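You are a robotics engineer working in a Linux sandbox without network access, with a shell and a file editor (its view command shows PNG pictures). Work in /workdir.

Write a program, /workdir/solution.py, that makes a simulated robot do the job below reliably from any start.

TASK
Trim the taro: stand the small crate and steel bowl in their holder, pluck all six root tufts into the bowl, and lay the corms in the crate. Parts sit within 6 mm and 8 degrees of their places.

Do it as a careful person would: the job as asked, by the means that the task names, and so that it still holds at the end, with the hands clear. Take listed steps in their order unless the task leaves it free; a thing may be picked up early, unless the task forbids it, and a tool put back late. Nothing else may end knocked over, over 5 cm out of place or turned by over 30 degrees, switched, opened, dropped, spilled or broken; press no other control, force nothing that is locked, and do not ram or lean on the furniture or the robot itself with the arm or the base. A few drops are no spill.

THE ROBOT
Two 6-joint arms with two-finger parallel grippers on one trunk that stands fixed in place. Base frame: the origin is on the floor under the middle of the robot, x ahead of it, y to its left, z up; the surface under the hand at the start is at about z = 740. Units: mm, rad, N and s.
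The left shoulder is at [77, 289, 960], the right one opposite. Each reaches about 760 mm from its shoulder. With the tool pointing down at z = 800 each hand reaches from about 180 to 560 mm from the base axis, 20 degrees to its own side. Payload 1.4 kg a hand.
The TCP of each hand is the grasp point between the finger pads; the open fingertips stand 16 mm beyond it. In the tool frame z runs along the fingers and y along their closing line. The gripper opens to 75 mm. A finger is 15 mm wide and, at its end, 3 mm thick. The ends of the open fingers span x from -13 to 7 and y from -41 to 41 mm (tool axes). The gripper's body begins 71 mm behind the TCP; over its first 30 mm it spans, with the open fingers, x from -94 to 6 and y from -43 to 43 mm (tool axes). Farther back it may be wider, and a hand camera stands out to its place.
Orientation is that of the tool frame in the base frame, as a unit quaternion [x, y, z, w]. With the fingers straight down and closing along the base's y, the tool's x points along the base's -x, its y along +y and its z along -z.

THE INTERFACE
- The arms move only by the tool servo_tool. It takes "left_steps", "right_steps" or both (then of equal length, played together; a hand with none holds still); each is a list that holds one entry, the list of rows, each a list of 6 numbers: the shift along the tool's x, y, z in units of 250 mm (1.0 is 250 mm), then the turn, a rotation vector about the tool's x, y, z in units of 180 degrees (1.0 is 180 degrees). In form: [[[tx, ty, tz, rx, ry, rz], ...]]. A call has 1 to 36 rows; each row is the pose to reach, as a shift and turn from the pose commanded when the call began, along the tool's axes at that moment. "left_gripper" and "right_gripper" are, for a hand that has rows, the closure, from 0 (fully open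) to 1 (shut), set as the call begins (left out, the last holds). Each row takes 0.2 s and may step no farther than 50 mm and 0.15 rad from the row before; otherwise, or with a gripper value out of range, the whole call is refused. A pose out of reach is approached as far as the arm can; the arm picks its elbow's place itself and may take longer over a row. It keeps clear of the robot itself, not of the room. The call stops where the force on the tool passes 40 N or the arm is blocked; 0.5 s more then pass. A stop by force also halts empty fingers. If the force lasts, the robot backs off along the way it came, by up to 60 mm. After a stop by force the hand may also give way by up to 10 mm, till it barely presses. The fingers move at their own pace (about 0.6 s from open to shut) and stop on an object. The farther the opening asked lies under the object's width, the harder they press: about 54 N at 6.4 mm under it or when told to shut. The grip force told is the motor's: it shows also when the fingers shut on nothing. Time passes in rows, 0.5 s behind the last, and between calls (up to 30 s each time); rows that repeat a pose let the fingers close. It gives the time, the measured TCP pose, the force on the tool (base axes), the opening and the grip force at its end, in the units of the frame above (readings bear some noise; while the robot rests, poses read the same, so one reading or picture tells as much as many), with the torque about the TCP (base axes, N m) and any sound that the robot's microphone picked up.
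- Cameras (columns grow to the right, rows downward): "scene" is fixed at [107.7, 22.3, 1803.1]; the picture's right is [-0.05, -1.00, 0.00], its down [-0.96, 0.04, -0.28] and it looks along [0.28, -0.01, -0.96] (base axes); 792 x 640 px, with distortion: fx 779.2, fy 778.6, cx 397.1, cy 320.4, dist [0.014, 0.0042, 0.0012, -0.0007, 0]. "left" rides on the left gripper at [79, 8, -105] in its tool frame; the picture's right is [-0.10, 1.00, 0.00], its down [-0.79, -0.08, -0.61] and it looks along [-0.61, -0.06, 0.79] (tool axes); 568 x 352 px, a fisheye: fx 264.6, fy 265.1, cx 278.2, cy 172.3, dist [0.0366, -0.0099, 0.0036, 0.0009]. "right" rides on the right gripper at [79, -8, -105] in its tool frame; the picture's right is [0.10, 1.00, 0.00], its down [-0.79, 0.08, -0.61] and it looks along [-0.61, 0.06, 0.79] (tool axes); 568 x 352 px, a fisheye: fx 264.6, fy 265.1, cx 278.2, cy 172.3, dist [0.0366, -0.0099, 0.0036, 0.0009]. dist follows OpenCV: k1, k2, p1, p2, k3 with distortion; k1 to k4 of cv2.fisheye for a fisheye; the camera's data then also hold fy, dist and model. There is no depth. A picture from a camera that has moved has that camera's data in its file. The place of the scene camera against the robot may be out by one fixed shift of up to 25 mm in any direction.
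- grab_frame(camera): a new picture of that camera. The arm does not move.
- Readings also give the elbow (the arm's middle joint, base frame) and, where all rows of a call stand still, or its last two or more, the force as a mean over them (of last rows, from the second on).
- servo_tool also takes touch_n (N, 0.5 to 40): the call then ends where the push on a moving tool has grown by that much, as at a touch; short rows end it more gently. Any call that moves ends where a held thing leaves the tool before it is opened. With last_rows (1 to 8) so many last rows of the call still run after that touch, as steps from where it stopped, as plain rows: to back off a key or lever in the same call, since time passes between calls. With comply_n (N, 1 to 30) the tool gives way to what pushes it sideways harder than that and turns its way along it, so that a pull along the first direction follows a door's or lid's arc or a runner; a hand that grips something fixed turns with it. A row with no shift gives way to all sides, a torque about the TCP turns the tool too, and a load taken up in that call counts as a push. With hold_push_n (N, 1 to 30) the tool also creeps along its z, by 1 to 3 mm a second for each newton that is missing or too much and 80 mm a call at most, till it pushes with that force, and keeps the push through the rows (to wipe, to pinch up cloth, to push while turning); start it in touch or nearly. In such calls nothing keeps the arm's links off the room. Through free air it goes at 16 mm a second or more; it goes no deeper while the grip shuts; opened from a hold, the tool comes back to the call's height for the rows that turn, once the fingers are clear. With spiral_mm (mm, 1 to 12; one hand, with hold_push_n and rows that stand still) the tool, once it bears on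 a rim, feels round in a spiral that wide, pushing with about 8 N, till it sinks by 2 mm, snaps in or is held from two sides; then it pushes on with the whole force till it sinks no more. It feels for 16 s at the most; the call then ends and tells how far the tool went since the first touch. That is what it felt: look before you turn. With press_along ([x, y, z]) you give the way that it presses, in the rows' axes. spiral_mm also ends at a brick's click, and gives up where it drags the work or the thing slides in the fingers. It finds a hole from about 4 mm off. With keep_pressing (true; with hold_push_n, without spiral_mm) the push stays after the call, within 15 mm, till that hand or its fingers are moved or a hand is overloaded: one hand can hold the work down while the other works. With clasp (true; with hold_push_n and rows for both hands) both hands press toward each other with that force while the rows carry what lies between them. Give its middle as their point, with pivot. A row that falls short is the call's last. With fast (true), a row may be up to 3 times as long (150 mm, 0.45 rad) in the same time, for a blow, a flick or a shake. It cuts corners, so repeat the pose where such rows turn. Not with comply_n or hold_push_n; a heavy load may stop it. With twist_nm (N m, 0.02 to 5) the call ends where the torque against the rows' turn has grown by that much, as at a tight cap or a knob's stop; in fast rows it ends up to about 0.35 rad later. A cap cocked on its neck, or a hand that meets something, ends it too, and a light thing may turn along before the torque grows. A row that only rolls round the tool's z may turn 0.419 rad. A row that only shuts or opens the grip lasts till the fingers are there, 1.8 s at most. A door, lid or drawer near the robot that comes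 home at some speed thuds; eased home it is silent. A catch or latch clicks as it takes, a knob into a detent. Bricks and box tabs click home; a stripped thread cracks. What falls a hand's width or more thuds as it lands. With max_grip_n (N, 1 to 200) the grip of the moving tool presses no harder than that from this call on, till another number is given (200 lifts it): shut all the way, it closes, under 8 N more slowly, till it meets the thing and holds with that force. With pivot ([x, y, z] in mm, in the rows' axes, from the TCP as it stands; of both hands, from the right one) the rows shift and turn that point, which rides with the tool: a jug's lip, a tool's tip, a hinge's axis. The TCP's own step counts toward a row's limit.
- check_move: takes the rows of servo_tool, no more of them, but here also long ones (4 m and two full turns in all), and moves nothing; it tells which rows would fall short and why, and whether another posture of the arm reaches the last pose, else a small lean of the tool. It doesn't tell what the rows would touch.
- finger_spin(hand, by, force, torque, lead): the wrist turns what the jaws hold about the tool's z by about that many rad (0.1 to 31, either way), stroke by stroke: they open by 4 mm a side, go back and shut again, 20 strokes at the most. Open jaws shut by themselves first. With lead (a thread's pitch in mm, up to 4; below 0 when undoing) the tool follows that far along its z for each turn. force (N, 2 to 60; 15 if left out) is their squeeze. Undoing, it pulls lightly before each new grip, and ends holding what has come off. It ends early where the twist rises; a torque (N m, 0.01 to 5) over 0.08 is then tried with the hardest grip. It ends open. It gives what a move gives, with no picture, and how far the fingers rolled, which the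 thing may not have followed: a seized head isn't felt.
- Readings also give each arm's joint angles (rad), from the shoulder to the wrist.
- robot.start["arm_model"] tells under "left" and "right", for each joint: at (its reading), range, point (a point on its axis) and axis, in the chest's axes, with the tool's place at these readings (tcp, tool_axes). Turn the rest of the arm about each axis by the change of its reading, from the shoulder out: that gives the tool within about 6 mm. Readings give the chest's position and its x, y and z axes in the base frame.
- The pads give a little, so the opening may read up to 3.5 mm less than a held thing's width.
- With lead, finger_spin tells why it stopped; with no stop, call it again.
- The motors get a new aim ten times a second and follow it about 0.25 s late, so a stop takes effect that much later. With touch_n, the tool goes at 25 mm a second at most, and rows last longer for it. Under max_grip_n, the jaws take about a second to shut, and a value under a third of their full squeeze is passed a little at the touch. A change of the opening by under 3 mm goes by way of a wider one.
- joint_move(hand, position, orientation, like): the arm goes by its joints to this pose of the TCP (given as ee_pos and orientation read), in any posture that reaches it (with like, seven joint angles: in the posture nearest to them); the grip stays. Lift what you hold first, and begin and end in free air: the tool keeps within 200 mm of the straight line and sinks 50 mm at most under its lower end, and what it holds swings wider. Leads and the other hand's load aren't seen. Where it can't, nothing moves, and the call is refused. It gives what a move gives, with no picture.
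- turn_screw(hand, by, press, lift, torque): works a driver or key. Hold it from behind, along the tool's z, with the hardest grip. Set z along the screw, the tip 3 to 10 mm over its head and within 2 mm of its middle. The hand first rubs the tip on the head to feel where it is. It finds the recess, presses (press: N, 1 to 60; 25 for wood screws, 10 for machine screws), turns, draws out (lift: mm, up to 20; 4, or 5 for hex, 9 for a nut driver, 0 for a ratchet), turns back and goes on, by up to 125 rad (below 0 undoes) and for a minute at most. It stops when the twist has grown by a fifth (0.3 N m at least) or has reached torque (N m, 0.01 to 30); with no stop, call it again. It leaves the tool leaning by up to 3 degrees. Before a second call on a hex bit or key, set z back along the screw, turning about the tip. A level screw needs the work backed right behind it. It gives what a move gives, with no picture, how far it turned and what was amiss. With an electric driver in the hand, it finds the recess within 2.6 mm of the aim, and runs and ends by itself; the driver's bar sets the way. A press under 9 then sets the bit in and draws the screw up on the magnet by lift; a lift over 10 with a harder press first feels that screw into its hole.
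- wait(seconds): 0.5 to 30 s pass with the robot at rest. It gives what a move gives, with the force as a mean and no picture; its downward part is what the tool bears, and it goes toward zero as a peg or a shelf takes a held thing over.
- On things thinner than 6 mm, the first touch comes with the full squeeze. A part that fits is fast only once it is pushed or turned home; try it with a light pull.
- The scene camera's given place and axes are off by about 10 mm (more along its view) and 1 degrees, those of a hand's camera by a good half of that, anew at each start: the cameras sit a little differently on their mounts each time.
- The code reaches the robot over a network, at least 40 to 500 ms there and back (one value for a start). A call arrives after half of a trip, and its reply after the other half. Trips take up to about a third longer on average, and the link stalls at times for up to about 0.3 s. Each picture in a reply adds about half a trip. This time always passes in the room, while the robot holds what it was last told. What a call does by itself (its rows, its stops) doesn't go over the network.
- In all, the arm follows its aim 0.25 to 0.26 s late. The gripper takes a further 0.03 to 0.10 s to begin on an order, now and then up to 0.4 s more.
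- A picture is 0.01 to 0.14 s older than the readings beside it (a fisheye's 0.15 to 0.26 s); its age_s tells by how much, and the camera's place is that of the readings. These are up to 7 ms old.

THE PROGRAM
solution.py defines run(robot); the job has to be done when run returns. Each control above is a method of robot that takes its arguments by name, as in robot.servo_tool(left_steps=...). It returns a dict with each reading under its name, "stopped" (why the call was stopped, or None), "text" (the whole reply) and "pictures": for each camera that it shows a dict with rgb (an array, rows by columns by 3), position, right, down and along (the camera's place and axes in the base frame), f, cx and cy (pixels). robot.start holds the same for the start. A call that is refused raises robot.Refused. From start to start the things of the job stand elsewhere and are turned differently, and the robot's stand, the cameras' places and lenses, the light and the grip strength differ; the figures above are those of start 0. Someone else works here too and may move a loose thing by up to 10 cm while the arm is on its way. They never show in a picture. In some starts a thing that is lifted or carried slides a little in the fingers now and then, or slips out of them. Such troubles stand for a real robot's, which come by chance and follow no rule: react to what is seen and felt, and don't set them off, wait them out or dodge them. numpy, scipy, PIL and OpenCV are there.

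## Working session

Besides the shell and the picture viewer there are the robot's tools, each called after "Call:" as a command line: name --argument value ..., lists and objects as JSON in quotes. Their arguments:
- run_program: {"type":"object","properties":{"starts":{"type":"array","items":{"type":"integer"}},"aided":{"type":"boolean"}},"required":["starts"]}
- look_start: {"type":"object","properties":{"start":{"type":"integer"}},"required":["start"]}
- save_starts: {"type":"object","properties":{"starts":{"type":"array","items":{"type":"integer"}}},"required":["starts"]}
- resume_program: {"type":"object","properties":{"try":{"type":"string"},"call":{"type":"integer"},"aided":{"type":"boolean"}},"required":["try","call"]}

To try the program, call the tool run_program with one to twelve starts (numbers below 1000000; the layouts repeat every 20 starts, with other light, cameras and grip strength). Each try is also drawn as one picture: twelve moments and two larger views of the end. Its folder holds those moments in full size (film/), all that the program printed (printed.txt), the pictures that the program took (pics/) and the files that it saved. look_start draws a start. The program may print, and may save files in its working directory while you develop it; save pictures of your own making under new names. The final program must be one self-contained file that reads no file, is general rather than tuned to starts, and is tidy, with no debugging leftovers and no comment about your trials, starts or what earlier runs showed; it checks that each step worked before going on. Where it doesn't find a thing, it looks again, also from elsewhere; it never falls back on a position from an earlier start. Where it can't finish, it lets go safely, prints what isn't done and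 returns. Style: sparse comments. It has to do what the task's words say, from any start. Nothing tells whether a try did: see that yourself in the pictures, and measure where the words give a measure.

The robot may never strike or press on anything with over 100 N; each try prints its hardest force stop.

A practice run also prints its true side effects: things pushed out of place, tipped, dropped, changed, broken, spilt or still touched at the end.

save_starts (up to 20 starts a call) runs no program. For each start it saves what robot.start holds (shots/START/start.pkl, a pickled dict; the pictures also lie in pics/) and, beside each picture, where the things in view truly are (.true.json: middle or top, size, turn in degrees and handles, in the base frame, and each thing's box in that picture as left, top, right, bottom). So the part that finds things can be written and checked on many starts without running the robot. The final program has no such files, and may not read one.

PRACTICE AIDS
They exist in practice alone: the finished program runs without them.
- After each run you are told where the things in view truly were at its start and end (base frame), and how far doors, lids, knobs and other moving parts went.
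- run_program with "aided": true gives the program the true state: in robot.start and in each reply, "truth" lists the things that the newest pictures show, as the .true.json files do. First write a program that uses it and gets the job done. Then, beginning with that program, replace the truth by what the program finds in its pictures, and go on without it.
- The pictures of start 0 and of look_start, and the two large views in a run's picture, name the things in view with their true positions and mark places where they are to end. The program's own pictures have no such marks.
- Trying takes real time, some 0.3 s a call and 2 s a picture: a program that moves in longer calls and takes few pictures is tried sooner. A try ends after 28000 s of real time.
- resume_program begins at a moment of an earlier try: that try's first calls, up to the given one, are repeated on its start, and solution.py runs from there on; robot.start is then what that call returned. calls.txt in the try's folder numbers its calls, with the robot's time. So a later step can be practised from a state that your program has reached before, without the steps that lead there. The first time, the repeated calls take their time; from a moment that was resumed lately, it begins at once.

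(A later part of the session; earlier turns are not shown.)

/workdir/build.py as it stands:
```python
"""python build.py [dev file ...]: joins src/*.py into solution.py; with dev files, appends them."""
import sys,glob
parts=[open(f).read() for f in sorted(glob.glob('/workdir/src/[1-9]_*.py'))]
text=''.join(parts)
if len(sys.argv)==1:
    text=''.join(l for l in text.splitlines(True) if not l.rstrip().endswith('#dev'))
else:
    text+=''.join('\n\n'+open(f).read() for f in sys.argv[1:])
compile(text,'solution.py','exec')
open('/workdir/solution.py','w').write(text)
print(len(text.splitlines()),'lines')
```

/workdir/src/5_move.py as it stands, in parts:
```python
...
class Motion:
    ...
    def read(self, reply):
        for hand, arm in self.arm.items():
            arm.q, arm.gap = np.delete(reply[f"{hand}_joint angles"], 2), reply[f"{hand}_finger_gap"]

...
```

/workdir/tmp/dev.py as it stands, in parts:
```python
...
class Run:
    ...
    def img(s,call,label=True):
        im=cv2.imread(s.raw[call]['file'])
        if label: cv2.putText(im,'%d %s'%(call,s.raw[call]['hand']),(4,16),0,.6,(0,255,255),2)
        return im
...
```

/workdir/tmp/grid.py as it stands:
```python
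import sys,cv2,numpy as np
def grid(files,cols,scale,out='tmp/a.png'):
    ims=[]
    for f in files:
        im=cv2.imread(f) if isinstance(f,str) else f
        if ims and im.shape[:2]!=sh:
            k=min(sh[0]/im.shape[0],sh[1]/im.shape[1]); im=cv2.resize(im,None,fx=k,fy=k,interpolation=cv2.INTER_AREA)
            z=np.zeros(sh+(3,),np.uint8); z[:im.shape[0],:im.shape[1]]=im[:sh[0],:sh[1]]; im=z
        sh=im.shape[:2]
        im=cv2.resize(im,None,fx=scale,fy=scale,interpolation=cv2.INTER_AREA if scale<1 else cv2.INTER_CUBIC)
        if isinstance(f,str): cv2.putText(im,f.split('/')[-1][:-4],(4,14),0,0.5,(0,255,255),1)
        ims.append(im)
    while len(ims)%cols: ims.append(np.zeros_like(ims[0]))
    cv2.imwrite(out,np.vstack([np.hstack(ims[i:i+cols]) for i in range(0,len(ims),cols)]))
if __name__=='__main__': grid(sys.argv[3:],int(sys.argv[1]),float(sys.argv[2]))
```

```bash
cd /workdir && cat src/4_find.py tmp/dev.py dev/fake.py
```

```text
# ---------------------------------------------------------------- finding things

def dark_on_light(view, side):
    inner, outer = np.maximum(side(view.blue, -2), side(view.blue, -4)), np.minimum(side(view.blue, 2), side(view.blue, 4))
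    return view.blue, 10, (inner < 75) & (outer - inner > 25) & (side(view.clear, -3) * side(view.clear, 3) > 0.99)


def brown_on_any(view, side):
    fits = (side(view.brown, -3) > 0.5) & (side(view.brown, 3) < 0.5)
    return view.blueness, 0.04, fits & (side(view.clear, -2) * side(view.clear, 2) > 0.99)


def lip_on_any(view, side):
    """The bowl's rim, which is lighter or greyer than what lies outside it."""
    fits = (np.abs(side(view.blueness, -3)) < 0.15) & (side(view.grey, -2) > 45)
    return view.lip, 8, fits & (side(view.clear, -3) * side(view.clear, 3) > 0.99)


def crate_outline(_, T):
    return box_outline(CRATE, inv(T)[:3, 3])


def bowl_outline(*_):
    outward = circle(1.0, count=90)
    return np.array([circle(BOWL_RIM, BOWL_HEIGHT, 90), np.cross(UP, outward), outward])


def corm_outline(_, T):
    axes = np.array([CORM_LONG, CORM_SHORT, CORM_SHORT])
    eye = inv(T)[:3, 3] / axes
    a = unit(np.cross(eye, [0.3, 0.5, 0.1]))
    ring = circle(np.sqrt(1 - 1 / (eye @ eye)), count=40) @ [a, np.cross(unit(eye), a), np.zeros(3)]
    return np.array([(ring + eye / (eye @ eye)) * axes, unit(np.cross(eye, ring) * axes), unit(ring * axes)])


def fit_pose(views, T, outline, kind, cov, reaches):
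    x, share, _ = fit_outline(views, lambda v, x: inv(v.T) @ T @ twist(x), outline, kind, cov, reaches)
    return T @ twist(x), share


def fit_vessel(views, thing, T, free=False):
    """Pose of the crate or the bowl near T, on level ground or else free, and the share of its outline found."""
    outline, kind = (crate_outline, dark_on_light) if isinstance(thing, Crate) else (bowl_outline, lip_on_any)
    turn = 0.1 if isinstance(thing, Crate) else 1e-4
    cov = spread([10, 10, 6], [0.06, 0.06, turn], 0.3) if free else spread([15, 15, 1], [0.004, 0.004, turn], 0.3)
    return fit_pose(views, T, outline, kind, cov, (14, 8, 5, 3, 3))


def fit_corm(views, T, held=False):
    """Pose of a corm near T, on level ground or else held, and the share of its outline found."""
    if held:
        return fit_pose(views, T, corm_outline, brown_on_any, spread(4, [1e-3, 0.2, 0.2], 2), (14, 8, 6, 5))
    level = shift(T[:3, 3]) @ rz(heading(T))
    return max((fit_pose(views, level @ rz(turn), corm_outline, brown_on_any, spread([10, 10, 2], [1e-3, 0.05, 0.5], 1.5),
                         (12, 8, 5, 4)) for turn in (0, 1.05, -1.05)), key=lambda fit: fit[1])


def root_score(views, P, corm_at=None):
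    """How much balls at the points P look like a tuft, leaving out views in which the corm hides them."""
    total, weight = 0.0, 0.1
    for view in views:
        scale, uv = view.scale(P.mean(0)), view.project(P)
        rows, columns = np.indices((41, 41)) - 20
        disc = np.clip((TUFT_RADIUS * scale - np.hypot(rows, columns) * 2) / 3 + 0.5, 0, 1).astype(np.float32)
        roots, clear = (cv2.filter2D(cv2.resize(image, None, fx=0.5, fy=0.5, interpolation=cv2.INTER_AREA), -1, disc / disc.sum())
                        for image in (view.roots * view.clear, view.clear))
        w = sample(view.clear, uv) * scale ** 2
        if corm_at is not None:
            w = w * np.clip(2 * (unit(P - corm_at) @ unit(view.eye - corm_at)) + 1.3, 0, 1)
        total, weight = total + w * sample(roots, uv / 2 - 0.25), weight + w * sample(clear, uv / 2 - 0.25)
    return total / weight


def fit_tuft(views, guess, corm_at=None):
    """Place of a tuft near a guess, on a corm or else on level ground, and its score."""
    P = guess + np.column_stack(combos(*[np.arange(-10, 10.1)] * 3))
    off = P[:, 2] - guess[2] if corm_at is None else norm(P - corm_at) - TUFT_OUT
    score = root_score(views, P, corm_at)
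    liked = score - 0.003 * off ** 2
    return np.average(P, 0, np.exp((liked - liked.max()) / 0.01)), score[liked.argmax()]


def find_tuft(views, corm):
    """Sets where the corm's tuft is, or None."""
    around, up = combos(np.arange(0, 2 * np.pi, 0.15), np.arange(-0.35, 1.57, 0.12))
    P = corm.at + TUFT_OUT * np.c_[np.cos(up) * np.cos(around), np.cos(up) * np.sin(around), np.sin(up)]
    at, score = fit_tuft(views, P[np.argmax(root_score(views, P, corm.at) + 0.08 * np.sin(up))], corm.at)
    corm.tuft = apply(inv(corm.T), at) if score > 0.45 else None
    return score


def best_views(views, p, radius, count=4):
    rated = [(view.shows(p, radius) ** 2 * view.scale(p) * unit(view.eye - p)[2], view) for view in views]
    return [view for worth, view in sorted(rated, key=lambda r: -r[0])[:count] if worth > 0.05]


def disc(radius, z=0.0):
    return np.vstack([circle(r, z, int(r) + 4) for r in np.arange(radius, 0, -6.0)])


class Survey(Plan):
    """Finds the things on the table in a set of views."""

    def __init__(self, views, holder):
        super().__init__(views)
        self.holder = holder
        self.cells = np.dstack([self.x, self.y, np.full_like(self.x, TABLE_Z)])
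        self.on_holder = apply(inv(holder), self.cells)
        self.allowed = box_distance(self.on_holder, *TABLE_TOP) < 1

    def card(self):
        terms = []
        for z in (14, 40):
            light = self.layer(TABLE_Z + z, lambda v: 1.0 * (is_steel(v) & (v.grey > 90)) - is_table(v))
            x, half = z * np.tan(CARD_LEAN), CARD_WIDTH / 2
            terms += [(light, np.linspace([x, -half + 8, 0], [x, half - 8, 0], 40)),
                      (-light / 2, np.array([[x, s * (half + d), 0] for s in (-1, 1) for d in (8, 14, 20)]))]
        terms.append((self.layer(TABLE_Z, is_table), np.linspace([-9, -half, 0], [-9, half, 0], 40)))
        behind = (self.on_holder[..., 0] > PLATE[0] / 2 - 10) & self.allowed
        score, T = self.best(terms, heading(self.holder) + np.radians(np.arange(-24, 25, 2)), behind)
        return Card(T @ shift(-5, 0, 0), CARD_WIDTH + 20) if score > 0.45 else Card(self.holder @ shift(100, 0, 0), 600)

    def leave_out(self, card):
        self.allowed &= box_distance(apply(inv(card.T), self.cells), [300, 0, 0], [300, card.width / 2, 9]) > 0

    def crate(self):
        low, high = (self.layer(TABLE_Z + z, lambda v: signed(v.blue < 70)) for z in (0, CRATE[2]))
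        terms = [(high, rectangle(CRATE, -5)), (high, rectangle(CRATE, -25)), (low, rectangle(CRATE, -8)),
                 (-high, rectangle(CRATE, 14)), (-low, rectangle(CRATE, 14))]
        score, T = self.best(terms, np.radians(np.arange(0, 180, 5)), self.allowed)
        return self.vessel(Crate(T), score > 0.3, "crate")

    def bowl(self):
        z = TABLE_Z + BOWL_HEIGHT
        inside = self.layer(z, lambda v: signed((v.blueness < 0.13) & (v.grey > 25)))
        edge = self.layer(z, lambda v: np.clip((cv2.dilate(v.lip, np.ones((5, 5))) - cv2.erode(v.lip, np.ones((5, 5)))) / 40, 0, 1))
        terms = [(inside, disc(BOWL_RIM - 6)), (-inside / 2, circle(BOWL_RIM + 12)), (2 * edge, circle(BOWL_RIM)),
                 (-edge, circle(BOWL_RIM + 16)), (-edge, circle(BOWL_RIM - 14))]
        score, T = self.best(terms, [0.0], self.allowed)
        return self.vessel(Bowl(T), score > 0.3, "bowl")

    def vessel(self, thing, seen, name):
        views = best_views(self.views, thing.at + 60 * UP, 90)
        if seen and views:
            thing.T, share = fit_vessel(views, thing, thing.T, free=self.ground(thing.at) > TABLE_Z)
            if share > 0.3:
                return thing
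        raise Setback(f"the {name} is not in sight")

    def ground(self, p):
        return TABLE_Z + PLATE[2] * (box_distance(apply(inv(self.holder), p) * [1, 1, 0], 0.0, PLATE / 2) < 0)

    def produce(self, crate, bowl):
        """The corms, and the tufts that lie loose outside the bowl."""
        known, found = {view: view.clear.copy() for view in self.views}, []

        def explain(p, radius):
            for view in self.views:
                u, v = view.project(p)
                cv2.circle(known[view], (int(u), int(v)), int(1.1 * radius * view.scale(p)), 0, -1)

        def peaks(z, feature, radius, least):
            allowed = self.allowed & (norm(self.cells[..., :2] - bowl.at[:2]) > BOWL_RIM)
            for _ in range(12):
                score, T = self.best([(self.layer(TABLE_Z + z, feature, known.get), disc(radius))], [0.0], allowed)
                if score < least:
                    return
                allowed &= norm(self.cells - T[:3, 3]) > radius + 8
                yield np.r_[T[:2, 3], self.ground(T[:3, 3]) + z + CRATE_FLOOR * crate.holds(T[:3, 3])]

        explain(bowl.at + 30 * UP, 45)
        for p in peaks(CORM_SHORT - 2, lambda v: v.brown, 18, 0.55):
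            views = best_views(self.views, p, 35, 3)
            T, share = fit_corm(views, shift(p)) if views else (None, 0)
            if share > 0.2 and all(norm(T[:3, 3] - other.at) > 32 for other in found):
                found.append(Corm(T))
                find_tuft(views, found[-1])
                for *centre, radius in moved(T, found[-1].spheres):
                    explain(centre, radius + 3)
        for p in peaks(TUFT_RADIUS, lambda v: v.roots, 8, 0.4):
            views = best_views(self.views, p, 15, 3)
            at, score = fit_tuft(views, p) if views else (None, 0)
            if score > 0.45:
                found.append(Tuft(shift(at)))
                explain(at, TUFT_RADIUS + 6)
        return found
import pickle,sys,json,glob,time,os
for f in sorted(glob.glob('/workdir/src/[1-8]_*.py')): exec(compile(open(f).read(),f,'exec'))
sys.path.insert(0,'/workdir/tmp')
from grid import grid
np.set_printoptions(precision=2,suppress=True,linewidth=200)
class Run:
    def __init__(s,run):
        s.dir=run=run if '/' in run else '/workdir/runs/'+run; s.D=D=pickle.load(open(run+'/log.pkl','rb')); s.log=D['log']
        s.cal=Calibration(); vars(s.cal).update(D['cal'])
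        files=sorted(f for f in glob.glob(run+'/pics/*.png') if 'scene' not in f and '/000_' not in f)
        s.raw={d['call']:dict(d,file=f) for d,f in zip(D['views'],files)}; s.calls=list(s.raw)
        t0=D['start'].get('truth')
        if t0:
            c=[t['centre'] for t in t0 if t['name']=='taro corm' and t['size'][0]==65]
            if c: s.W=s.cal.holder()@inv(shift(c[0][0]+170,c[0][1]-42,740))
    def view(s,call,remask=False):
        d=s.raw[call]; rgb=cv2.imread(d['file'])[:,:,::-1]
        v=View(dict(rgb=rgb,f=d['f'][0],fy=d['f'][1],cx=d['c'][0],cy=d['c'][1],dist=d['k']),d['hand'],d['posture'],d['gap'],s.cal.gain[d['hand']])
        for k in('T','beside','call','truth','tool'): setattr(v,k,d[k])
        v.clear=np.unpackbits(d['clear'])[:v.grey.size].reshape(v.grey.shape).astype(np.float32)
        if remask: v.mask_robot(s.cal.mount[v.hand],*v.beside)
        return v
    def img(s,call,label=True):
        im=cv2.imread(s.raw[call]['file'])
        if label: cv2.putText(im,'%d %s'%(call,s.raw[call]['hand']),(4,16),0,.6,(0,255,255),2)
        return im
    def truth(s,v,name): return [dict(t,p=apply(s.W,t['centre']),a=np.radians(t['yaw'])+heading(s.W)) for t in v.truth if t['name']==name]
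def dot(im,uv,c=(0,0,255),r=2):
    for u in np.atleast_2d(uv):
        if np.abs(u).max()<5000: cv2.circle(im,(int(round(u[0]*16)),int(round(u[1]*16))),int(r*16),c,1 if r>2 else -1,cv2.LINE_AA,4)
"""Offline smoke test: a robot that follows its aims exactly and shows black pictures."""
import pickle,numpy as np
from scipy.spatial.transform import Rotation as Ro
class Fake:
    class Refused(Exception): pass
    def __init__(s,n=0):
        s.start=pickle.load(open(f'/workdir/shots/{n}/start.pkl','rb')); s.T={}; s.gap={}; s.t=0
        for h in('left','right'):
            T=np.eye(4); T[:3,3]=s.start[h+'_ee_pos']; T[:3,:3]=Ro.from_quat(s.start[h+'_orientation']).as_matrix(); s.T[h]=T; s.gap[h]=75.
    def rep(s):
        r={'stopped':None,'text':'','time':s.t}
        for h,T in s.T.items(): r.update({h+'_ee_pos':T[:3,3].tolist(),h+'_orientation':Ro.from_matrix(T[:3,:3]).as_quat().tolist(),h+'_finger_gap':s.gap[h],h+'_finger_force':0,h+'_ft_force':[0,0,0]})
        return r
    def servo_tool(s,**kw):
        for h in s.T:
            if h+'_steps' in kw:
                rows=np.array(kw[h+'_steps'][0]); assert len(rows)<=36; last=np.eye(4)
                for r in rows:
                    D=np.eye(4); D[:3,3]=r[:3]*250; D[:3,:3]=Ro.from_rotvec(r[3:]*np.pi).as_matrix(); E=np.linalg.inv(last)@D; last=D
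                    assert np.linalg.norm(E[:3,3])<=50 and Ro.from_matrix(E[:3,:3]).magnitude()<=.15,(E,)
                s.T[h]=s.T[h]@D
                if h+'_gripper' in kw: s.gap[h]=75*(1-kw[h+'_gripper'])
        s.t+=.2*len(rows)+.7
        return s.rep()
    def wait(s,seconds): s.t+=seconds; return s.rep()
    def grab_frame(s,camera): return {'stopped':None,'text':'','pictures':{camera:s.start['pictures'][camera]},'truth':s.start.get('truth')}
```

```bash
cd /workdir && python build.py dev/log.py && python -m pyflakes solution.py 2>&1 | head; ls runs; df -h . | tail -1
```

```text
1847 lines
python3.13: No module named pyflakes
002_start1
003_start1
004_start13
004_start16
004_start4
005_start0
005_start1
005_start10
005_start7
006_start0
/dev/vda        252G  1.9G   80G   3% /
```

Call:
run_program --starts '[0,1,7,10]' --aided true

```text
start 0: the program ran to its end; ended at 1051 s after 531 calls; force stops 0; side effects: none; picture: runs/007_start0/film.png
truly, at the start (base frame, mm): small crate middle [506.0, 299.0, 777.0], turned -102.0 degrees; steel bowl middle [521.0, -358.0, 771.0], turned 123.0 degrees; taro corm middle [332.0, 169.0, 761.0], turned -31.0 degrees; root tuft middle [337.0, 179.0, 796.0], turned -31.0 degrees; taro corm middle [327.0, 54.0, 760.0], turned 15.0 degrees; root tuft middle [329.0, 43.0, 791.0], turned 15.0 degrees; taro corm middle [350.0, -28.0, 759.0], turned 2.0 degrees; root tuft middle [349.0, -27.0, 793.0], turned 2.0 degrees; taro corm middle [349.0, -110.0, 758.0], turned 5.0 degrees; root tuft middle [343.0, -122.0, 786.0], turned 5.0 degrees; taro corm middle [305.0, -191.0, 760.0], turned -175.0 degrees; root tuft middle [308.0, -187.0, 794.0], turned -175.0 degrees; taro corm middle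 [340.0, -282.0, 759.0], turned 47.0 degrees; root tuft middle [329.0, -273.0, 789.0], turned 47.0 degrees
truly, at the end (base frame, mm): small crate middle [518.0, 10.0, 781.0], turned -90.0 degrees; steel bowl middle [520.0, -194.0, 775.0], turned 148.0 degrees; taro corm middle [554.0, 70.0, 770.0], turned 93.0 degrees; root tuft middle [492.0, -186.0, 761.0], turned -4.0 degrees; taro corm middle [490.0, 72.0, 769.0], turned 96.0 degrees; root tuft middle [556.0, -189.0, 760.0], turned 94.0 degrees; taro corm middle [481.0, 1.0, 768.0], turned 69.0 degrees; root tuft middle [532.0, -157.0, 764.0], turned 51.0 degrees; taro corm middle [488.0, -52.0, 768.0], turned 116.0 degrees; root tuft middle [531.0, -192.0, 760.0], turned -127.0 degrees; taro corm middle [552.0, -59.0, 769.0], turned -88.0 degrees; root tuft middle [526.0, -222.0, 759.0], turned 37.0 degrees; taro corm middle [548.0, 4.0, 768.0], turned 94.0 degrees; root tuft middle [553.0, -215.0, 761.0], turned 80.0 degrees
Setback: the corm does not hang where it should
Setback: the corm does not hang where it should
Setback: the corm is not where it was
Setback: the corm is not where it was
Setback: the corm does not hang where it should
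Setback: the corm is not where it was
4 corms are seen in the crate

start 1: the program ran to its end; ended at 1534 s after 708 calls; force stops 0; side effects: none; picture: runs/007_start1/film.png
truly, at the start (base frame, mm): small crate middle [526.0, 324.0, 777.0], turned 93.0 degrees; steel bowl middle [644.0, -346.0, 771.0], turned -33.0 degrees; taro corm middle [404.0, 132.0, 761.0], turned -3.0 degrees; root tuft middle [403.0, 143.0, 796.0], turned -3.0 degrees; taro corm middle [377.0, 54.0, 760.0], turned 15.0 degrees; root tuft middle [379.0, 43.0, 791.0], turned 15.0 degrees; taro corm middle [400.0, -28.0, 759.0], turned 2.0 degrees; root tuft middle [399.0, -27.0, 793.0], turned 2.0 degrees; taro corm middle [403.0, -161.0, 758.0], turned -61.0 degrees; root tuft middle [389.0, -161.0, 786.0], turned -61.0 degrees; taro corm middle [388.0, -414.0, 760.0], turned 40.0 degrees; root tuft middle [388.0, -420.0, 794.0], turned 40.0 degrees; taro corm middle [431.0, -320.0, 759.0], turned -3.0 degrees; root tuft middle [432.0, -306.0, 789.0], turned -3.0 degrees
truly, at the end (base frame, mm): small crate middle [567.0, 12.0, 781.0], turned 89.0 degrees; steel bowl middle [569.0, -195.0, 775.0], turned -7.0 degrees; taro corm middle [536.0, 66.0, 769.0], turned -90.0 degrees; root tuft middle [562.0, -182.0, 760.0], turned -138.0 degrees; taro corm middle [538.0, -67.0, 799.0], turned -67.0 degrees; root tuft middle [578.0, -163.0, 760.0], turned -107.0 degrees; taro corm middle [555.0, -38.0, 769.0], turned -100.0 degrees; root tuft middle [580.0, -205.0, 760.0], turned -79.0 degrees; taro corm middle [551.0, 16.0, 769.0], turned 167.0 degrees; root tuft middle [538.0, -197.0, 760.0], turned 131.0 degrees; taro corm middle [599.0, 5.0, 769.0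], turned -93.0 degrees; root tuft middle [557.0, -204.0, 776.0], turned 73.0 degrees; taro corm middle [593.0, 77.0, 768.0], turned 88.0 degrees; root tuft middle [556.0, -224.0, 760.0], turned -78.0 degrees
Setback: the crate is not where it was
Setback: the crate does not sit in its place
Setback: the corm does not hang where it should
Setback: the corm does not hang where it should
Setback: the corm is not where it was
Setback: the corm does not hang where it should
Setback: the corm does not hang where it should
Setback: the corm does not hang where it should
Setback: the bowl is not in sight
Setback: the corm does not hang where it should
Setback: the corm is not where it was
2 corms are seen in the crate

start 7: the program ran to its end; ended at 1448 s after 767 calls; force stops 0; side effects: none; picture: runs/007_start7/film.png
truly, at the start (base frame, mm): small crate middle [522.0, 288.0, 777.0], turned -137.0 degrees; steel bowl middle [536.0, -518.0, 771.0], turned 172.0 degrees; taro corm middle [432.0, 96.0, 761.0], turned -24.0 degrees; root tuft middle [436.0, 107.0, 796.0], turned -24.0 degrees; taro corm middle [377.0, 4.0, 760.0], turned 15.0 degrees; root tuft middle [379.0, -7.0, 791.0], turned 15.0 degrees; taro corm middle [400.0, -78.0, 759.0], turned 2.0 degrees; root tuft middle [399.0, -77.0, 793.0], turned 2.0 degrees; taro corm middle [368.0, -163.0, 758.0], turned -25.0 degrees; root tuft middle [356.0, -170.0, 786.0], turned -25.0 degrees; taro corm middle [593.0, -357.0, 760.0], turned -54.0 degrees; root tuft middle [587.0, -357.0, 794.0], turned -54.0 degrees; taro corm middle [484.0, -351.0, 759.0], turned 28.0 degrees; root tuft middle [477.0, -338.0, 789.0], turned 28.0 degrees
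truly, at the end (base frame, mm): small crate middle [568.0, -42.0, 781.0], turned 90.0 degrees; steel bowl middle [569.0, -245.0, 775.0], turned -161.0 degrees; taro corm middle [529.0, 24.0, 771.0], turned 82.0 degrees; root tuft middle [573.0, -242.0, 760.0], turned 178.0 degrees; taro corm middle [559.0, -34.0, 769.0], turned -52.0 degrees; root tuft middle [599.0, -242.0, 760.0], turned -179.0 degrees; taro corm middle [603.0, 23.0, 768.0], turned -101.0 degrees; root tuft middle [550.0, -221.0, 760.0], turned -134.0 degrees; taro corm middle [540.0, -106.0, 769.0], turned -80.0 degrees; root tuft middle [564.0, -234.0, 783.0], turned -113.0 degrees; taro corm middle [603.0, -100.0, 769.0], turned 83.0 degrees; root tuft middle [592.0, -270.0, 759.0], turned 42.0 degrees; taro corm middle [615.0, -43.0, 768.0], turned 89.0 degrees; root tuft middle [556.0, -271.0, 760.0], turned -48.0 degrees
Setback: the crate does not sit in its place
Setback: the corm does not hang where it should
Setback: the corm is not where it was
Setback: the corm is not where it was
Setback: the corm does not hang where it should
Setback: the corm does not hang where it should
Setback: the corm does not hang where it should
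Setback: the corm does not hang where it should
Setback: the corm does not hang where it should
Setback: the corm does not hang where it should
Setback: the corm does not hang where it should
Setback: the corm does not hang where it should
4 corms are seen in the crate

start 10: the program ran to its end; ended at 1679 s after 876 calls; force stops 0; side effects: none; picture: runs/007_start10/film.png
truly, at the start (base frame, mm): small crate middle [657.0, 372.0, 777.0], turned -84.0 degrees; steel bowl middle [627.0, -356.0, 771.0], turned -158.0 degrees; taro corm middle [519.0, 198.0, 761.0], turned -15.0 degrees; root tuft middle [520.0, 209.0, 796.0], turned -15.0 degrees; taro corm middle [427.0, 54.0, 760.0], turned 15.0 degrees; root tuft middle [429.0, 43.0, 791.0], turned 15.0 degrees; taro corm middle [450.0, -28.0, 759.0], turned 2.0 degrees; root tuft middle [449.0, -27.0, 793.0], turned 2.0 degrees; taro corm middle [491.0, -109.0, 758.0], turned -9.0 degrees; root tuft middle [482.0, -119.0, 786.0], turned -9.0 degrees; taro corm middle [437.0, -396.0, 760.0], turned 148.0 degrees; root tuft middle [442.0, -394.0, 794.0], turned 148.0 degrees; taro corm middle [435.0, -225.0, 759.0], turned 45.0 degrees; root tuft middle [424.0, -215.0, 789.0], turned 45.0 degrees
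truly, at the end (base frame, mm): small crate middle [617.0, 8.0, 781.0], turned -90.0 degrees; steel bowl middle [620.0, -196.0, 775.0], turned -151.0 degrees; taro corm middle [619.0, 1.0, 769.0], turned -96.0 degrees; root tuft middle [585.0, -204.0, 760.0], turned -74.0 degrees; taro corm middle [600.0, 69.0, 771.0], turned -87.0 degrees; root tuft middle [650.0, -176.0, 760.0], turned -142.0 degrees; taro corm middle [642.0, -59.0, 768.0], turned 96.0 degrees; root tuft middle [628.0, -209.0, 760.0], turned -80.0 degrees; taro corm middle [567.0, -16.0, 769.0], turned -154.0 degrees; root tuft middle [598.0, -165.0, 760.0], turned -47.0 degrees; taro corm middle [665.0, -10.0, 769.0], turned -97.0 degrees; root tuft middle [654.0, -204.0, 759.0], turned 100.0 degrees; taro corm middle [646.0, 57.0, 768.0], turned -108.0 degrees; root tuft middle [609.0, -190.0, 762.0], turned -148.0 degrees
Setback: the crate does not sit in its place
Setback: the crate is not where it was
Setback: the corm does not hang where it should
Setback: the corm is not where it was
Setback: the corm does not hang where it should
Setback: the corm is not where it was
Setback: the corm is not where it was
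Setback: the corm does not hang where it should
Setback: the corm is not where it was
Setback: the corm is not where it was
Setback: the corm is not where it was
Setback: the bowl is not in sight
Setback: the corm is not where it was
Setback: the bowl is not in sight
Setback: left hand out of reach, approached as far as the arm can
Setback: the bowl is not in sight
3 corms are seen in the crate
```

```bash
cd /workdir && cut -c1-170 runs/007_start0/dev.txt | head -150
```

```text
[40 67s] survey [('crate', [505.0, 301.0, 738.0], False, 0), ('bowl', [527.0, -353.0, 740.0], False, 0), ('corm', [335.0, 168.0, 759.0], True, False), ('corm', [356.0, -2
[40 67s] SEAT crate
[40 67s]   wall grip crate cost 2.2 True lean 11
[42 79s]   refit crate 1 share 0.97 [ 0.1  -0.77 -0.39]
[42 79s]     truth err crate [ 0.6 -0.7 -1.8] yaw 0 tilt 0
[42 79s]   wall grip crate cost 2.2 True lean 11
[44 84s]   refit crate 1 share 0.98 [0.38 2.26 1.22]
[44 84s]   refit crate 2 share 0.93 [-0.28  0.    0.38]
[44 84s]     truth err crate [ 0.3 -0.7 -1.5] yaw 0 tilt 0
[49 91s]     settle 3.3 -> 1.3 in 4
[50 92s]   shut left crate 5.6
[55 101s]     settle 6.7 -> 1.6 in 3
[58 104s]   hover share 0.49 change [ 0.32 -0.65 -0.52 -0.   -0.01 -0.  ] off [ 0.36 -1.2  -1.74  0.   -0.01 -0.  ]
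[58 104s]     truth err crate [ 0.8  1.3 -0.2] yaw -0 tilt 0
[60 108s]   down [-0.45 -1.04  0.61 -0.   -0.    0.  ]
[66 116s]   seated? share 0.87 [-0.21  1.45 -0.23] lean 0.7 askew 0.1
[66 116s]     truth err crate [ 0.2  0.2 -0.7] yaw 0 tilt 0
[66 116s] SEAT bowl
[67 120s]   wall grip bowl cost 1.1 True lean 22
[69 124s]   refit bowl 1 share 0.81 [-1.45 -1.8   0.1 ]
[69 124s]     truth err bowl [-2.7  0.5  0.5] yaw 56 tilt 0
[69 124s]   wall grip bowl cost 1.1 True lean 22
[71 126s]   refit bowl 1 share 0.63 [-0.05  1.52 -0.48]
[71 126s]   refit bowl 2 share 0.75 [ 0.06  0.08 -0.42]
[71 126s]     truth err bowl [-2.7  0.5  0.1] yaw 56 tilt 0
[72 128s]     settle 0.9 -> 0.9 in 0
[73 129s]   shut right bowl 4.2
[76 135s]     settle 2.1 -> 1.5 in 1
[79 140s]   hover share 0.70 change [ 6.3  -1.89 -2.9  -0.05 -0.02 -0.  ] off [ 5.56 -3.51 -2.91 -0.05 -0.02 -0.  ]
[79 140s]     truth err bowl [ 3.2 -0.2 -4.5] yaw 54 tilt 2
[83 146s]     settle 7.8 -> 1.1 in 4
[85 146s]   hover share 0.65 change [-1.95  0.48  0.27 -0.01  0.01  0.  ] off [-2.25 -0.69  0.41 -0.01  0.01 -0.  ]
[85 146s]     truth err bowl [ 2.6 -0.3 -2.1] yaw 54 tilt 2
[86 148s]     settle 1.6 -> 1.1 in 1
[88 148s]   hover share 0.70 change [-0.24  0.35  0.48  0.   -0.    0.  ] off [-1.17  1.41  0.5   0.    0.01 -0.  ]
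[88 148s]     truth err bowl [ 2.5  0.7 -2. ] yaw 54 tilt 2
[90 151s]   down [ 1.14  0.09 -0.82 -0.   -0.   -0.  ]
[96 161s]   seated? share 0.61 [ 0.19  1.42 -0.24] lean 1.0 askew 0.0
[96 161s]     truth err bowl [ 1.5  1.9 -0.7] yaw 54 tilt 0
[96 161s] STEP 0 6 6
[98 163s]   refit corm 1 share 0.53 [1.85 0.46 0.13]
[98 163s]   tuft score 0.72
[98 163s]     truth err corm [ 4.7 -0.7  0.8] yaw -5 tilt 7 tuft [ 3.2  0.  -0.4] yaw -5 tilt 7
[100 168s]   refit corm 1 share 0.53 [-0.71  0.18 -0.  ]
[100 168s]   refit corm 2 share 0.59 [-0.71  0.43 -0.11]
[100 168s]   tuft score 0.73
[100 168s]     truth err corm [ 4.  -0.3  0.7] yaw -7 tilt 7 tuft [ 2.1  0.7 -1. ] yaw -7 tilt 7
[102 171s]     settle 2.3 -> 0.6 in 1
[103 173s]   shut right corm 23.8
[104 174s]   meet cost 2.1 [340.  80. 875.] 1.4 1.5 0.5 0.25 -0.3 [ 0.14  0.52  1.92  0.87  0.37 -1.2 ]
[108 185s]   held share 0.00 [-0.02 -0.02 -0.01 -0.   -0.    0.  ]
[108 185s]     truth err corm [ 6.8  1.2 -0.5] yaw 17 tilt 93 tuft [ 4.8  4.  -0.7] yaw 17 tilt 93
[108 185s] SETBACK the corm does not hang where it should
[110 191s]   lay right cost 2.4 [-156.   56.   21.] lean 0
[114 201s]     settle 4.4 -> 1.9 in 3
[118 206s]   refit corm 1 share 0.53 [-0.66  0.95  0.02]
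[118 206s]   tuft score 0.68
[118 206s]     truth err corm [3.7 1.3 1. ] yaw -2 tilt 7 tuft [ 1.1 -0.3 -0.4] yaw -2 tilt 7
[133 231s] survey [('crate', [522.0, 12.0, 743.0], False, 0), ('bowl', [525.0, -193.0, 743.0], False, 0), ('corm', [344.0, -280.0, 760.0], True, False), ('corm', [333.0, 
[133 231s] STEP 0 6 6
[136 241s]   refit corm 1 share 0.65 [1.67 1.51 0.23]
[136 241s]   tuft score 0.86
[136 241s]     truth err corm [4.2 3.5 1. ] yaw -1 tilt 7 tuft [ 1.6  3.4 -0.3] yaw -1 tilt 7
[138 245s]   refit corm 1 share 0.55 [-1.1  -1.08  0.18]
[138 245s]   refit corm 2 share 0.55 [-0.28 -0.59 -0.2 ]
[138 245s]   tuft score 0.74
[138 245s]     truth err corm [3.9 2.9 0.8] yaw -5 tilt 7 tuft [ 1.4  1.7 -1.3] yaw -5 tilt 7
[139 247s]     settle 1.2 -> 1.2 in 0
[140 249s]   shut right corm 24.5
[141 250s]   meet cost 2.6 [340.  80. 875.] 1.4 1.5 0.5 0.25 -0.3 [ 0.14  0.33  2.18  0.41  0.41 -0.86]
[145 260s]   held share 0.20 [-1.29  1.04 -0.61 -0.   -0.01 -0.02]
[145 260s]     truth err corm [4.4 1.5 0.4] yaw 15 tilt 92 tuft [ 2.3  4.7 -2.5] yaw 15 tilt 92
[145 260s] SETBACK the corm does not hang where it should
[147 266s]   lay right cost 2.5 [-156.   56.   21.] lean 0
[148 273s]     settle 2.4 -> 2.4 in 0
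[152 277s]   refit corm 1 share 0.50 [-0.14  2.94  0.03]
[152 277s]   tuft score 0.66
[152 277s]     truth err corm [3.5 0.3 1. ] yaw 0 tilt 7 tuft [ 1.   1.  -0.3] yaw 0 tilt 7
[167 301s] survey [('crate', [522.0, 12.0, 743.0], False, 0), ('bowl', [525.0, -193.0, 743.0], False, 0), ('corm', [364.0, -11.0, 759.0], True, False), ('corm', [333.0, 1
[167 301s] STEP 0 6 6
[170 313s]   refit corm 1 share 0.62 [ 1.7   0.28 -0.11]
[170 313s]   tuft score 0.67
[170 313s]     truth err corm [ 2.7  0.4 -1.2] yaw 4 tilt 21 tuft [ 0.6  0.9 -0.9] yaw 4 tilt 21
[172 317s]   refit corm 1 share 0.70 [ 0.03  0.95 -0.08]
[172 317s]   refit corm 2 share 0.70 [ 0.11  0.69 -0.05]
[172 317s]   tuft score 0.66
[172 317s]     truth err corm [ 2.8  1.1 -1.3] yaw 9 tilt 21 tuft [-0.1  0.9 -1.6] yaw 9 tilt 21
[177 324s]     settle 2.6 -> 2.2 in 4
[178 325s]   shut right corm 24.8
[179 326s]   meet cost 3.1 [340.  80. 910.] 1.4 1.5 0.0 0.0 -0.3 [0.05 0.57 2.15 0.62 0.26 1.32]
[183 334s]   held share 0.53 [0.93 0.4  1.2  0.   0.   0.  ]
[183 334s]     truth err corm [1.9 2.1 0.5] yaw 43 tilt 79 tuft [ 1.8  1.8 -2.7] yaw 43 tilt 79
[185 338s]     settle 2.7 -> 1.1 in 1
[186 339s]   shut left corm 40.6
[187 341s] SOUND heard pop
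[187 341s]   parted 45
[191 350s]   tuft dropped 1 cost 1.7
[191 350s]   lay left cost 3.3 [-178.  144.   21.] lean 26
[195 361s]     settle 3.4 -> 1.3 in 2
[199 365s]   refit corm 1 share 0.78 [-4.5   1.82  0.05]
[199 365s]     truth err corm [ 1.2 -1.4  0.1] yaw -6 tilt 162
[199 365s] STEP 0 5 6
[202 372s]   refit corm 1 share 0.65 [ 1.55 -0.59  0.03]
[202 372s]   tuft score 0.73
[202 372s]     truth err corm [ 2.3 -1.1  0.4] yaw -6 tilt 7 tuft [ 1.2 -0.5 -0.8] yaw -6 tilt 7
[204 374s]   refit corm 1 share 0.53 [0.78 1.39 0.14]
[204 374s]   refit corm 2 share 0.51 [ 0.13  0.86 -0.1 ]
[204 374s]   tuft score 0.73
[204 374s]     truth err corm [ 2.4 -0.2  0.3] yaw -12 tilt 7 tuft [ 1.6  0.5 -1.1] yaw -12 tilt 7
[208 380s]     settle 3.9 -> 1.1 in 3
[209 382s]   shut right corm 23.8
[210 383s]   meet cost 2.1 [340.  80. 875.] 1.4 1.5 0.5 0.25 -0.3 [ 0.14  0.58  1.85  0.96  0.36 -1.19]
[214 393s]   held share 0.27 [-0.63  1.91  0.72  0.   -0.01  0.03]
[214 393s]     truth err corm [ 2.1  1.2 -1.1] yaw 13 tilt 92 tuft [-0.   3.8 -2. ] yaw 14 tilt 92
[216 397s]     settle 2.6 -> 0.8 in 1
[217 398s]   shut left corm 41.6
[218 401s] SOUND heard pop
[218 401s]   parted 45
[222 411s]   tuft dropped 2 cost 1.4
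[222 411s]   lay left cost 3.1 [-178.   56.   21.] lean 9
[224 419s]     settle 2.1 -> 2.1 in 0
[228 423s]   refit corm 1 share 0.53 [-1.75 -5.02  0.32]
[228 423s]     truth err corm [ 0.5 -6.1  1.3] yaw 9 tilt 168
[228 423s] STEP 0 4 6
[231 431s]   refit corm 1 share 0.62 [2.4  0.97 0.02]
[231 431s]   tuft score 0.62
[231 431s]     truth err corm [2.9 1.4 0.8] yaw -9 tilt 22 tuft [-2.7  3.2  2. ] yaw -9 tilt 22
[233 434s]   refit corm 1 share 0.60 [ 0.77 -0.13 -0.25]
[233 434s]   refit corm 2 share 0.55 [ 0.21  0.32 -0.15]
[233 434s]   tuft score 0.67
[233 434s]     truth err corm [3.1 1.7 0.7] yaw -2 tilt 22 tuft [-2.   1.8  1.1] yaw -2 tilt 22
[238 440s]     settle 3.3 -> 1.1 in 4
[239 442s]   shut right corm 22.8
[240 443s]   meet cost 1.8 [340.  80. 875.] 1.4 1.5 0.5 0.0 -0.3 [0.07 0.68 1.93 1.06 0.51 1.53]
[244 451s]   held share 0.30 [ 0.25  1.06  0.61  0.   -0.01  0.  ]
[244 451s]     truth err corm [2.7 0.3 2.1] yaw 31 tilt 92 tuft [ 0.1  0.8 -2. ] yaw 31 tilt 92
[245 453s]     settle 2.2 -> 2.2 in 0
[246 455s]   shut left corm 36.8
[247 457s] SOUND heard pop
[247 457s]   parted 46
[251 468s]   tuft dropped 3 cost 1.4
[251 468s]   lay left cost 4.0 [-156.  -32.   21.] lean 34
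[255 481s]     settle 5.1 -> 2.4 in 2
[259 485s]   refit corm 1 share 0.20 [-1.66  1.99 -0.39]
[259 485s] SETBACK the corm is not where it was
[275 511s] survey [('crate', [522.0, 12.0, 743.0], False, 0), ('bowl', [525.0, -193.0, 743.0], False, 0), ('corm', [332.0, 169.0, 759.0], True, False), ('corm', [338.0, 7
[275 511s] STEP 0 3 6
[278 524s]   refit corm 1 share 0.47 [ 3.63 -1.43 -0.05]
[278 524s]   tuft score 0.70
[278 524s]     truth err corm [ 3.1 -1.5 -2.3] yaw 1 tilt 22 tuft [ 0.9  1.3 -7.2] yaw 1 tilt 22
```

View /workdir/runs/007_start0/film.png

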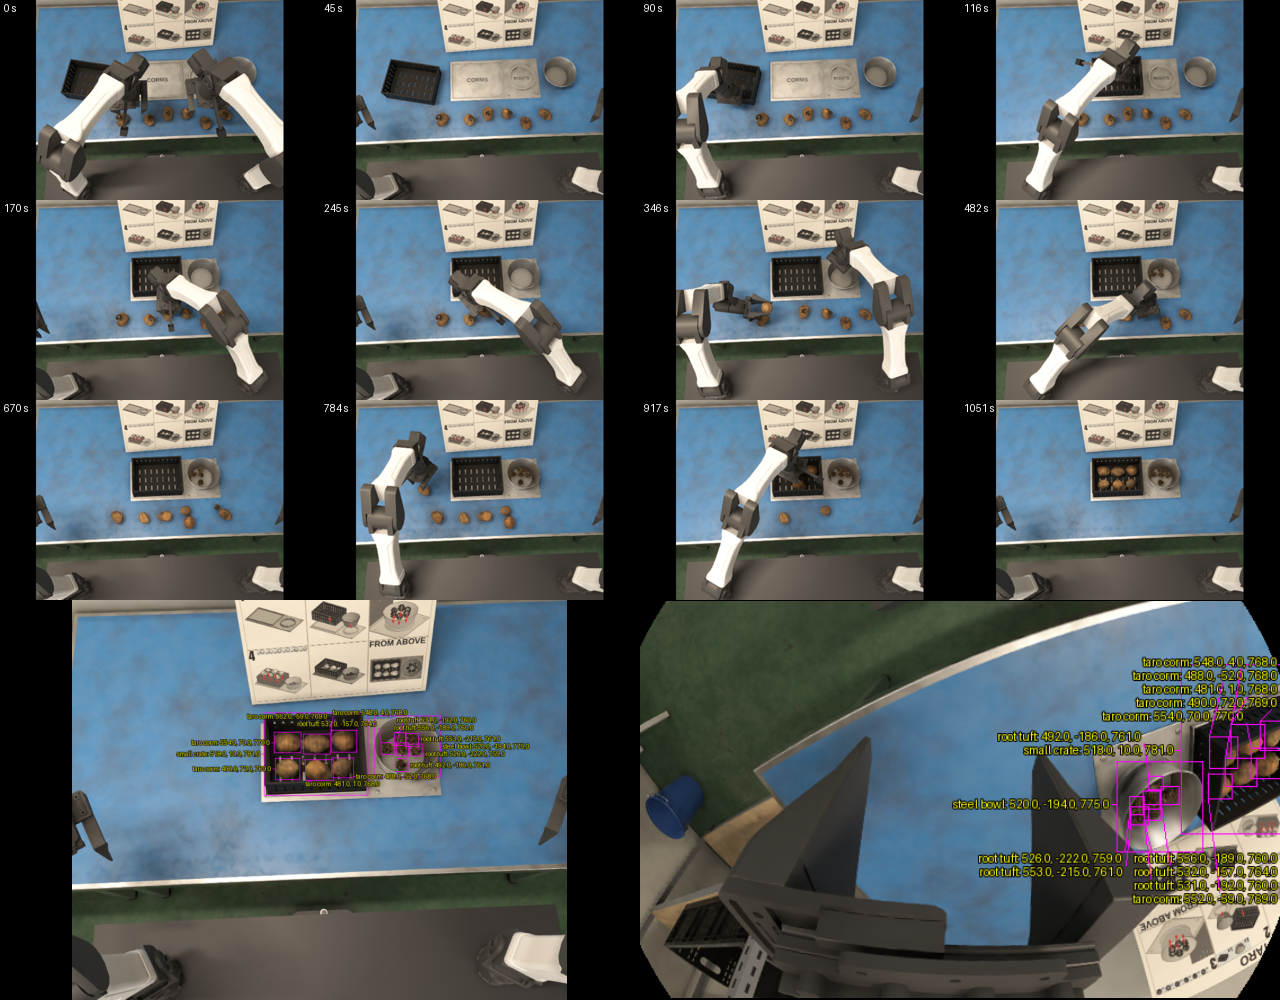

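```bash
cd /workdir && for r in runs/007_*; do echo == $r; grep -B2 SETBACK $r/dev.txt | grep -v '^--' | cut -c1-130 | grep -v 'truth err' | grep -v settle | grep -E 'share|SETBACK' | sed 's/\[[-0-9. ]*\]$//' | awk '/SETBACK/{print prev " => " $0} {prev=$0}' | cut -c1-150; done
```

```text
== runs/007_start0
[108 185s]   held share 0.00  => [108 185s] SETBACK the corm does not hang where it should
[145 260s]   held share 0.20  => [145 260s] SETBACK the corm does not hang where it should
[259 485s]   refit corm 1 share 0.20  => [259 485s] SETBACK the corm is not where it was
[280 528s]   refit corm 1 share 0.33  => [280 528s] SETBACK the corm is not where it was
[333 640s]   held share 0.00  => [333 640s] SETBACK the corm does not hang where it should
[341 658s]   refit corm 1 share 0.00  => [341 658s] SETBACK the corm is not where it was
== runs/007_start1
[44 94s]   refit crate 1 share 0.03  => [44 94s] SETBACK the crate is not where it was
[102 192s]   seated? share 0.72 [ 8.37 -1.73  7.64] lean 2.3 askew 1.1 => [102 192s] SETBACK the crate does not sit in its place
[189 354s]   held share 0.06  => [189 354s] SETBACK the corm does not hang where it should
[257 506s]   held share 0.07  => [257 506s] SETBACK the corm does not hang where it should
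[266 528s]   refit corm 1 share 0.05  => [266 528s] SETBACK the corm is not where it was
[369 772s]   held share 0.19  => [369 772s] SETBACK the corm does not hang where it should
[403 853s]   held share 0.12  => [403 853s] SETBACK the corm does not hang where it should
[437 933s]   held share 0.16  => [437 933s] SETBACK the corm does not hang where it should
[437 933s] SETBACK the corm does not hang where it should => [477 1019s] SETBACK the bowl is not in sight
[531 1146s]   held share 0.00  => [531 1146s] SETBACK the corm does not hang where it should
[538 1164s]   refit corm 1 share 0.00  => [538 1164s] SETBACK the corm is not where it was
== runs/007_start10
[82 125s]   seated? share 0.87 [ 6.52 -1.93  3.56] lean 2.3 askew 0.2 => [82 125s] SETBACK the crate does not sit in its place
[100 158s]   refit crate 1 share 0.05  => [100 158s] SETBACK the crate is not where it was
[231 378s]   held share 0.00  => [231 378s] SETBACK the corm does not hang where it should
[238 392s]   refit corm 1 share 0.30  => [238 392s] SETBACK the corm is not where it was
[305 518s]   held share 0.00  => [305 518s] SETBACK the corm does not hang where it should
[313 537s]   refit corm 1 share 0.00  => [313 537s] SETBACK the corm is not where it was
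[396 695s]   refit corm 1 share 0.34  => [396 695s] SETBACK the corm is not where it was
[429 753s]   held share 0.07  => [429 753s] SETBACK the corm does not hang where it should
[617 1139s]   refit corm 1 share 0.33  => [617 1139s] SETBACK the corm is not where it was
[655 1218s]   refit corm 2 share 0.29  => [655 1218s] SETBACK the corm is not where it was
[693 1301s]   refit corm 1 share 0.15  => [693 1301s] SETBACK the corm is not where it was
[693 1301s] SETBACK the corm is not where it was => [727 1368s] SETBACK the bowl is not in sight
[763 1446s]   refit corm 1 share 0.30  => [763 1446s] SETBACK the corm is not where it was
[763 1446s] SETBACK the corm is not where it was => [797 1515s] SETBACK the bowl is not in sight
[797 1515s] SETBACK the bowl is not in sight => [842 1610s] SETBACK left hand out of reach, approached as far as the arm can
[842 1610s] SETBACK left hand out of reach, approached as far as the arm can => [876 1679s] SETBACK the bowl is not in sight
== runs/007_start7
[81 131s]   seated? share 0.81 [ 5.07 -3.08  4.04] lean 1.6 askew 0.7 => [81 131s] SETBACK the crate does not sit in its place
[164 264s]   held share 0.00  => [164 264s] SETBACK the corm does not hang where it should
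[172 281s]   refit corm 1 share 0.06  => [172 281s] SETBACK the corm is not where it was
[233 404s]   refit corm 1 share 0.23  => [233 404s] SETBACK the corm is not where it was
[264 458s]   held share 0.13  => [264 458s] SETBACK the corm does not hang where it should
[300 525s]   held share 0.13  => [300 525s] SETBACK the corm does not hang where it should
[359 642s]   held share 0.00  => [359 642s] SETBACK the corm does not hang where it should
[395 708s]   held share 0.07  => [395 708s] SETBACK the corm does not hang where it should
[485 900s]   held share 0.23  => [485 900s] SETBACK the corm does not hang where it should
[519 966s]   held share 0.23  => [519 966s] SETBACK the corm does not hang where it should
[556 1035s]   held share 0.22  => [556 1035s] SETBACK the corm does not hang where it should
[592 1099s]   held share 0.00  => [592 1099s] SETBACK the corm does not hang where it should
```

```bash
cd /workdir && cat tmp/grid.py && cat > tmp/a1.py <<'E'
exec(open('/workdir/tmp/dev.py').read())
R=Run('007_start0')
print(R.calls)
ims=[R.img(c) for c in (107,108,144,145,182,183,259,199)]
grid(ims,2)
E
python tmp/a1.py
```

```text
import sys,cv2,numpy as np
def grid(files,cols,scale,out='tmp/a.png'):
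    ims=[]
    for f in files:
        im=cv2.imread(f) if isinstance(f,str) else f
        if ims and im.shape[:2]!=sh:
            k=min(sh[0]/im.shape[0],sh[1]/im.shape[1]); im=cv2.resize(im,None,fx=k,fy=k,interpolation=cv2.INTER_AREA)
            z=np.zeros(sh+(3,),np.uint8); z[:im.shape[0],:im.shape[1]]=im[:sh[0],:sh[1]]; im=z
        sh=im.shape[:2]
        im=cv2.resize(im,None,fx=scale,fy=scale,interpolation=cv2.INTER_AREA if scale<1 else cv2.INTER_CUBIC)
        if isinstance(f,str): cv2.putText(im,f.split('/')[-1][:-4],(4,14),0,0.5,(0,255,255),1)
        ims.append(im)
    while len(ims)%cols: ims.append(np.zeros_like(ims[0]))
    cv2.imwrite(out,np.vstack([np.hstack(ims[i:i+cols]) for i in range(0,len(ims),cols)]))
if __name__=='__main__': grid(sys.argv[3:],int(sys.argv[1]),float(sys.argv[2]))
[4, 6, 8, 10, 12, 14, 16, 18, 20, 22, 24, 26, 29, 31, 33, 35, 37, 39, 42, 44, 57, 58, 63, 65, 69, 71, 78, 79, 84, 85, 87, 88, 93, 95, 98, 100, 107, 108, 118, 121, 123, 125, 127, 129, 131, 133, 136, 138, 144, 145, 152, 155, 157, 159, 161, 163, 165, 167, 170, 172, 182, 183, 199, 202, 204, 213, 214, 228, 231, 233, 243, 244, 259, 263, 265, 267, 269, 271, 273, 275, 278, 280, 284, 286, 288, 290, 292, 294, 296, 299, 301, 307, 308, 321, 324, 326, 332, 333, 341, 345, 347, 349, 351, 353, 355, 357, 360, 362, 373, 375, 377, 379, 389, 390, 404, 406, 408, 420, 422, 424, 434, 437, 439, 449, 452, 454, 467, 469, 471, 481, 484, 486, 497, 501, 503, 505, 507, 509, 511, 513, 515, 518, 521, 524, 527, 530]Traceback (most recent call last):
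  File "/workdir/tmp/a1.py", line 5, in <module>
    grid(ims,2)
    ~~~~^^^^^^^
TypeError: grid() missing 1 required positional argument: 'scale'
```

```bash
cd /workdir && sed -i 's/def grid(files,cols,scale,/def grid(files,cols,scale=1,/' tmp/grid.py && sed -i '/print/d' tmp/a1.py && python tmp/a1.py
```

```text
(no output)
```

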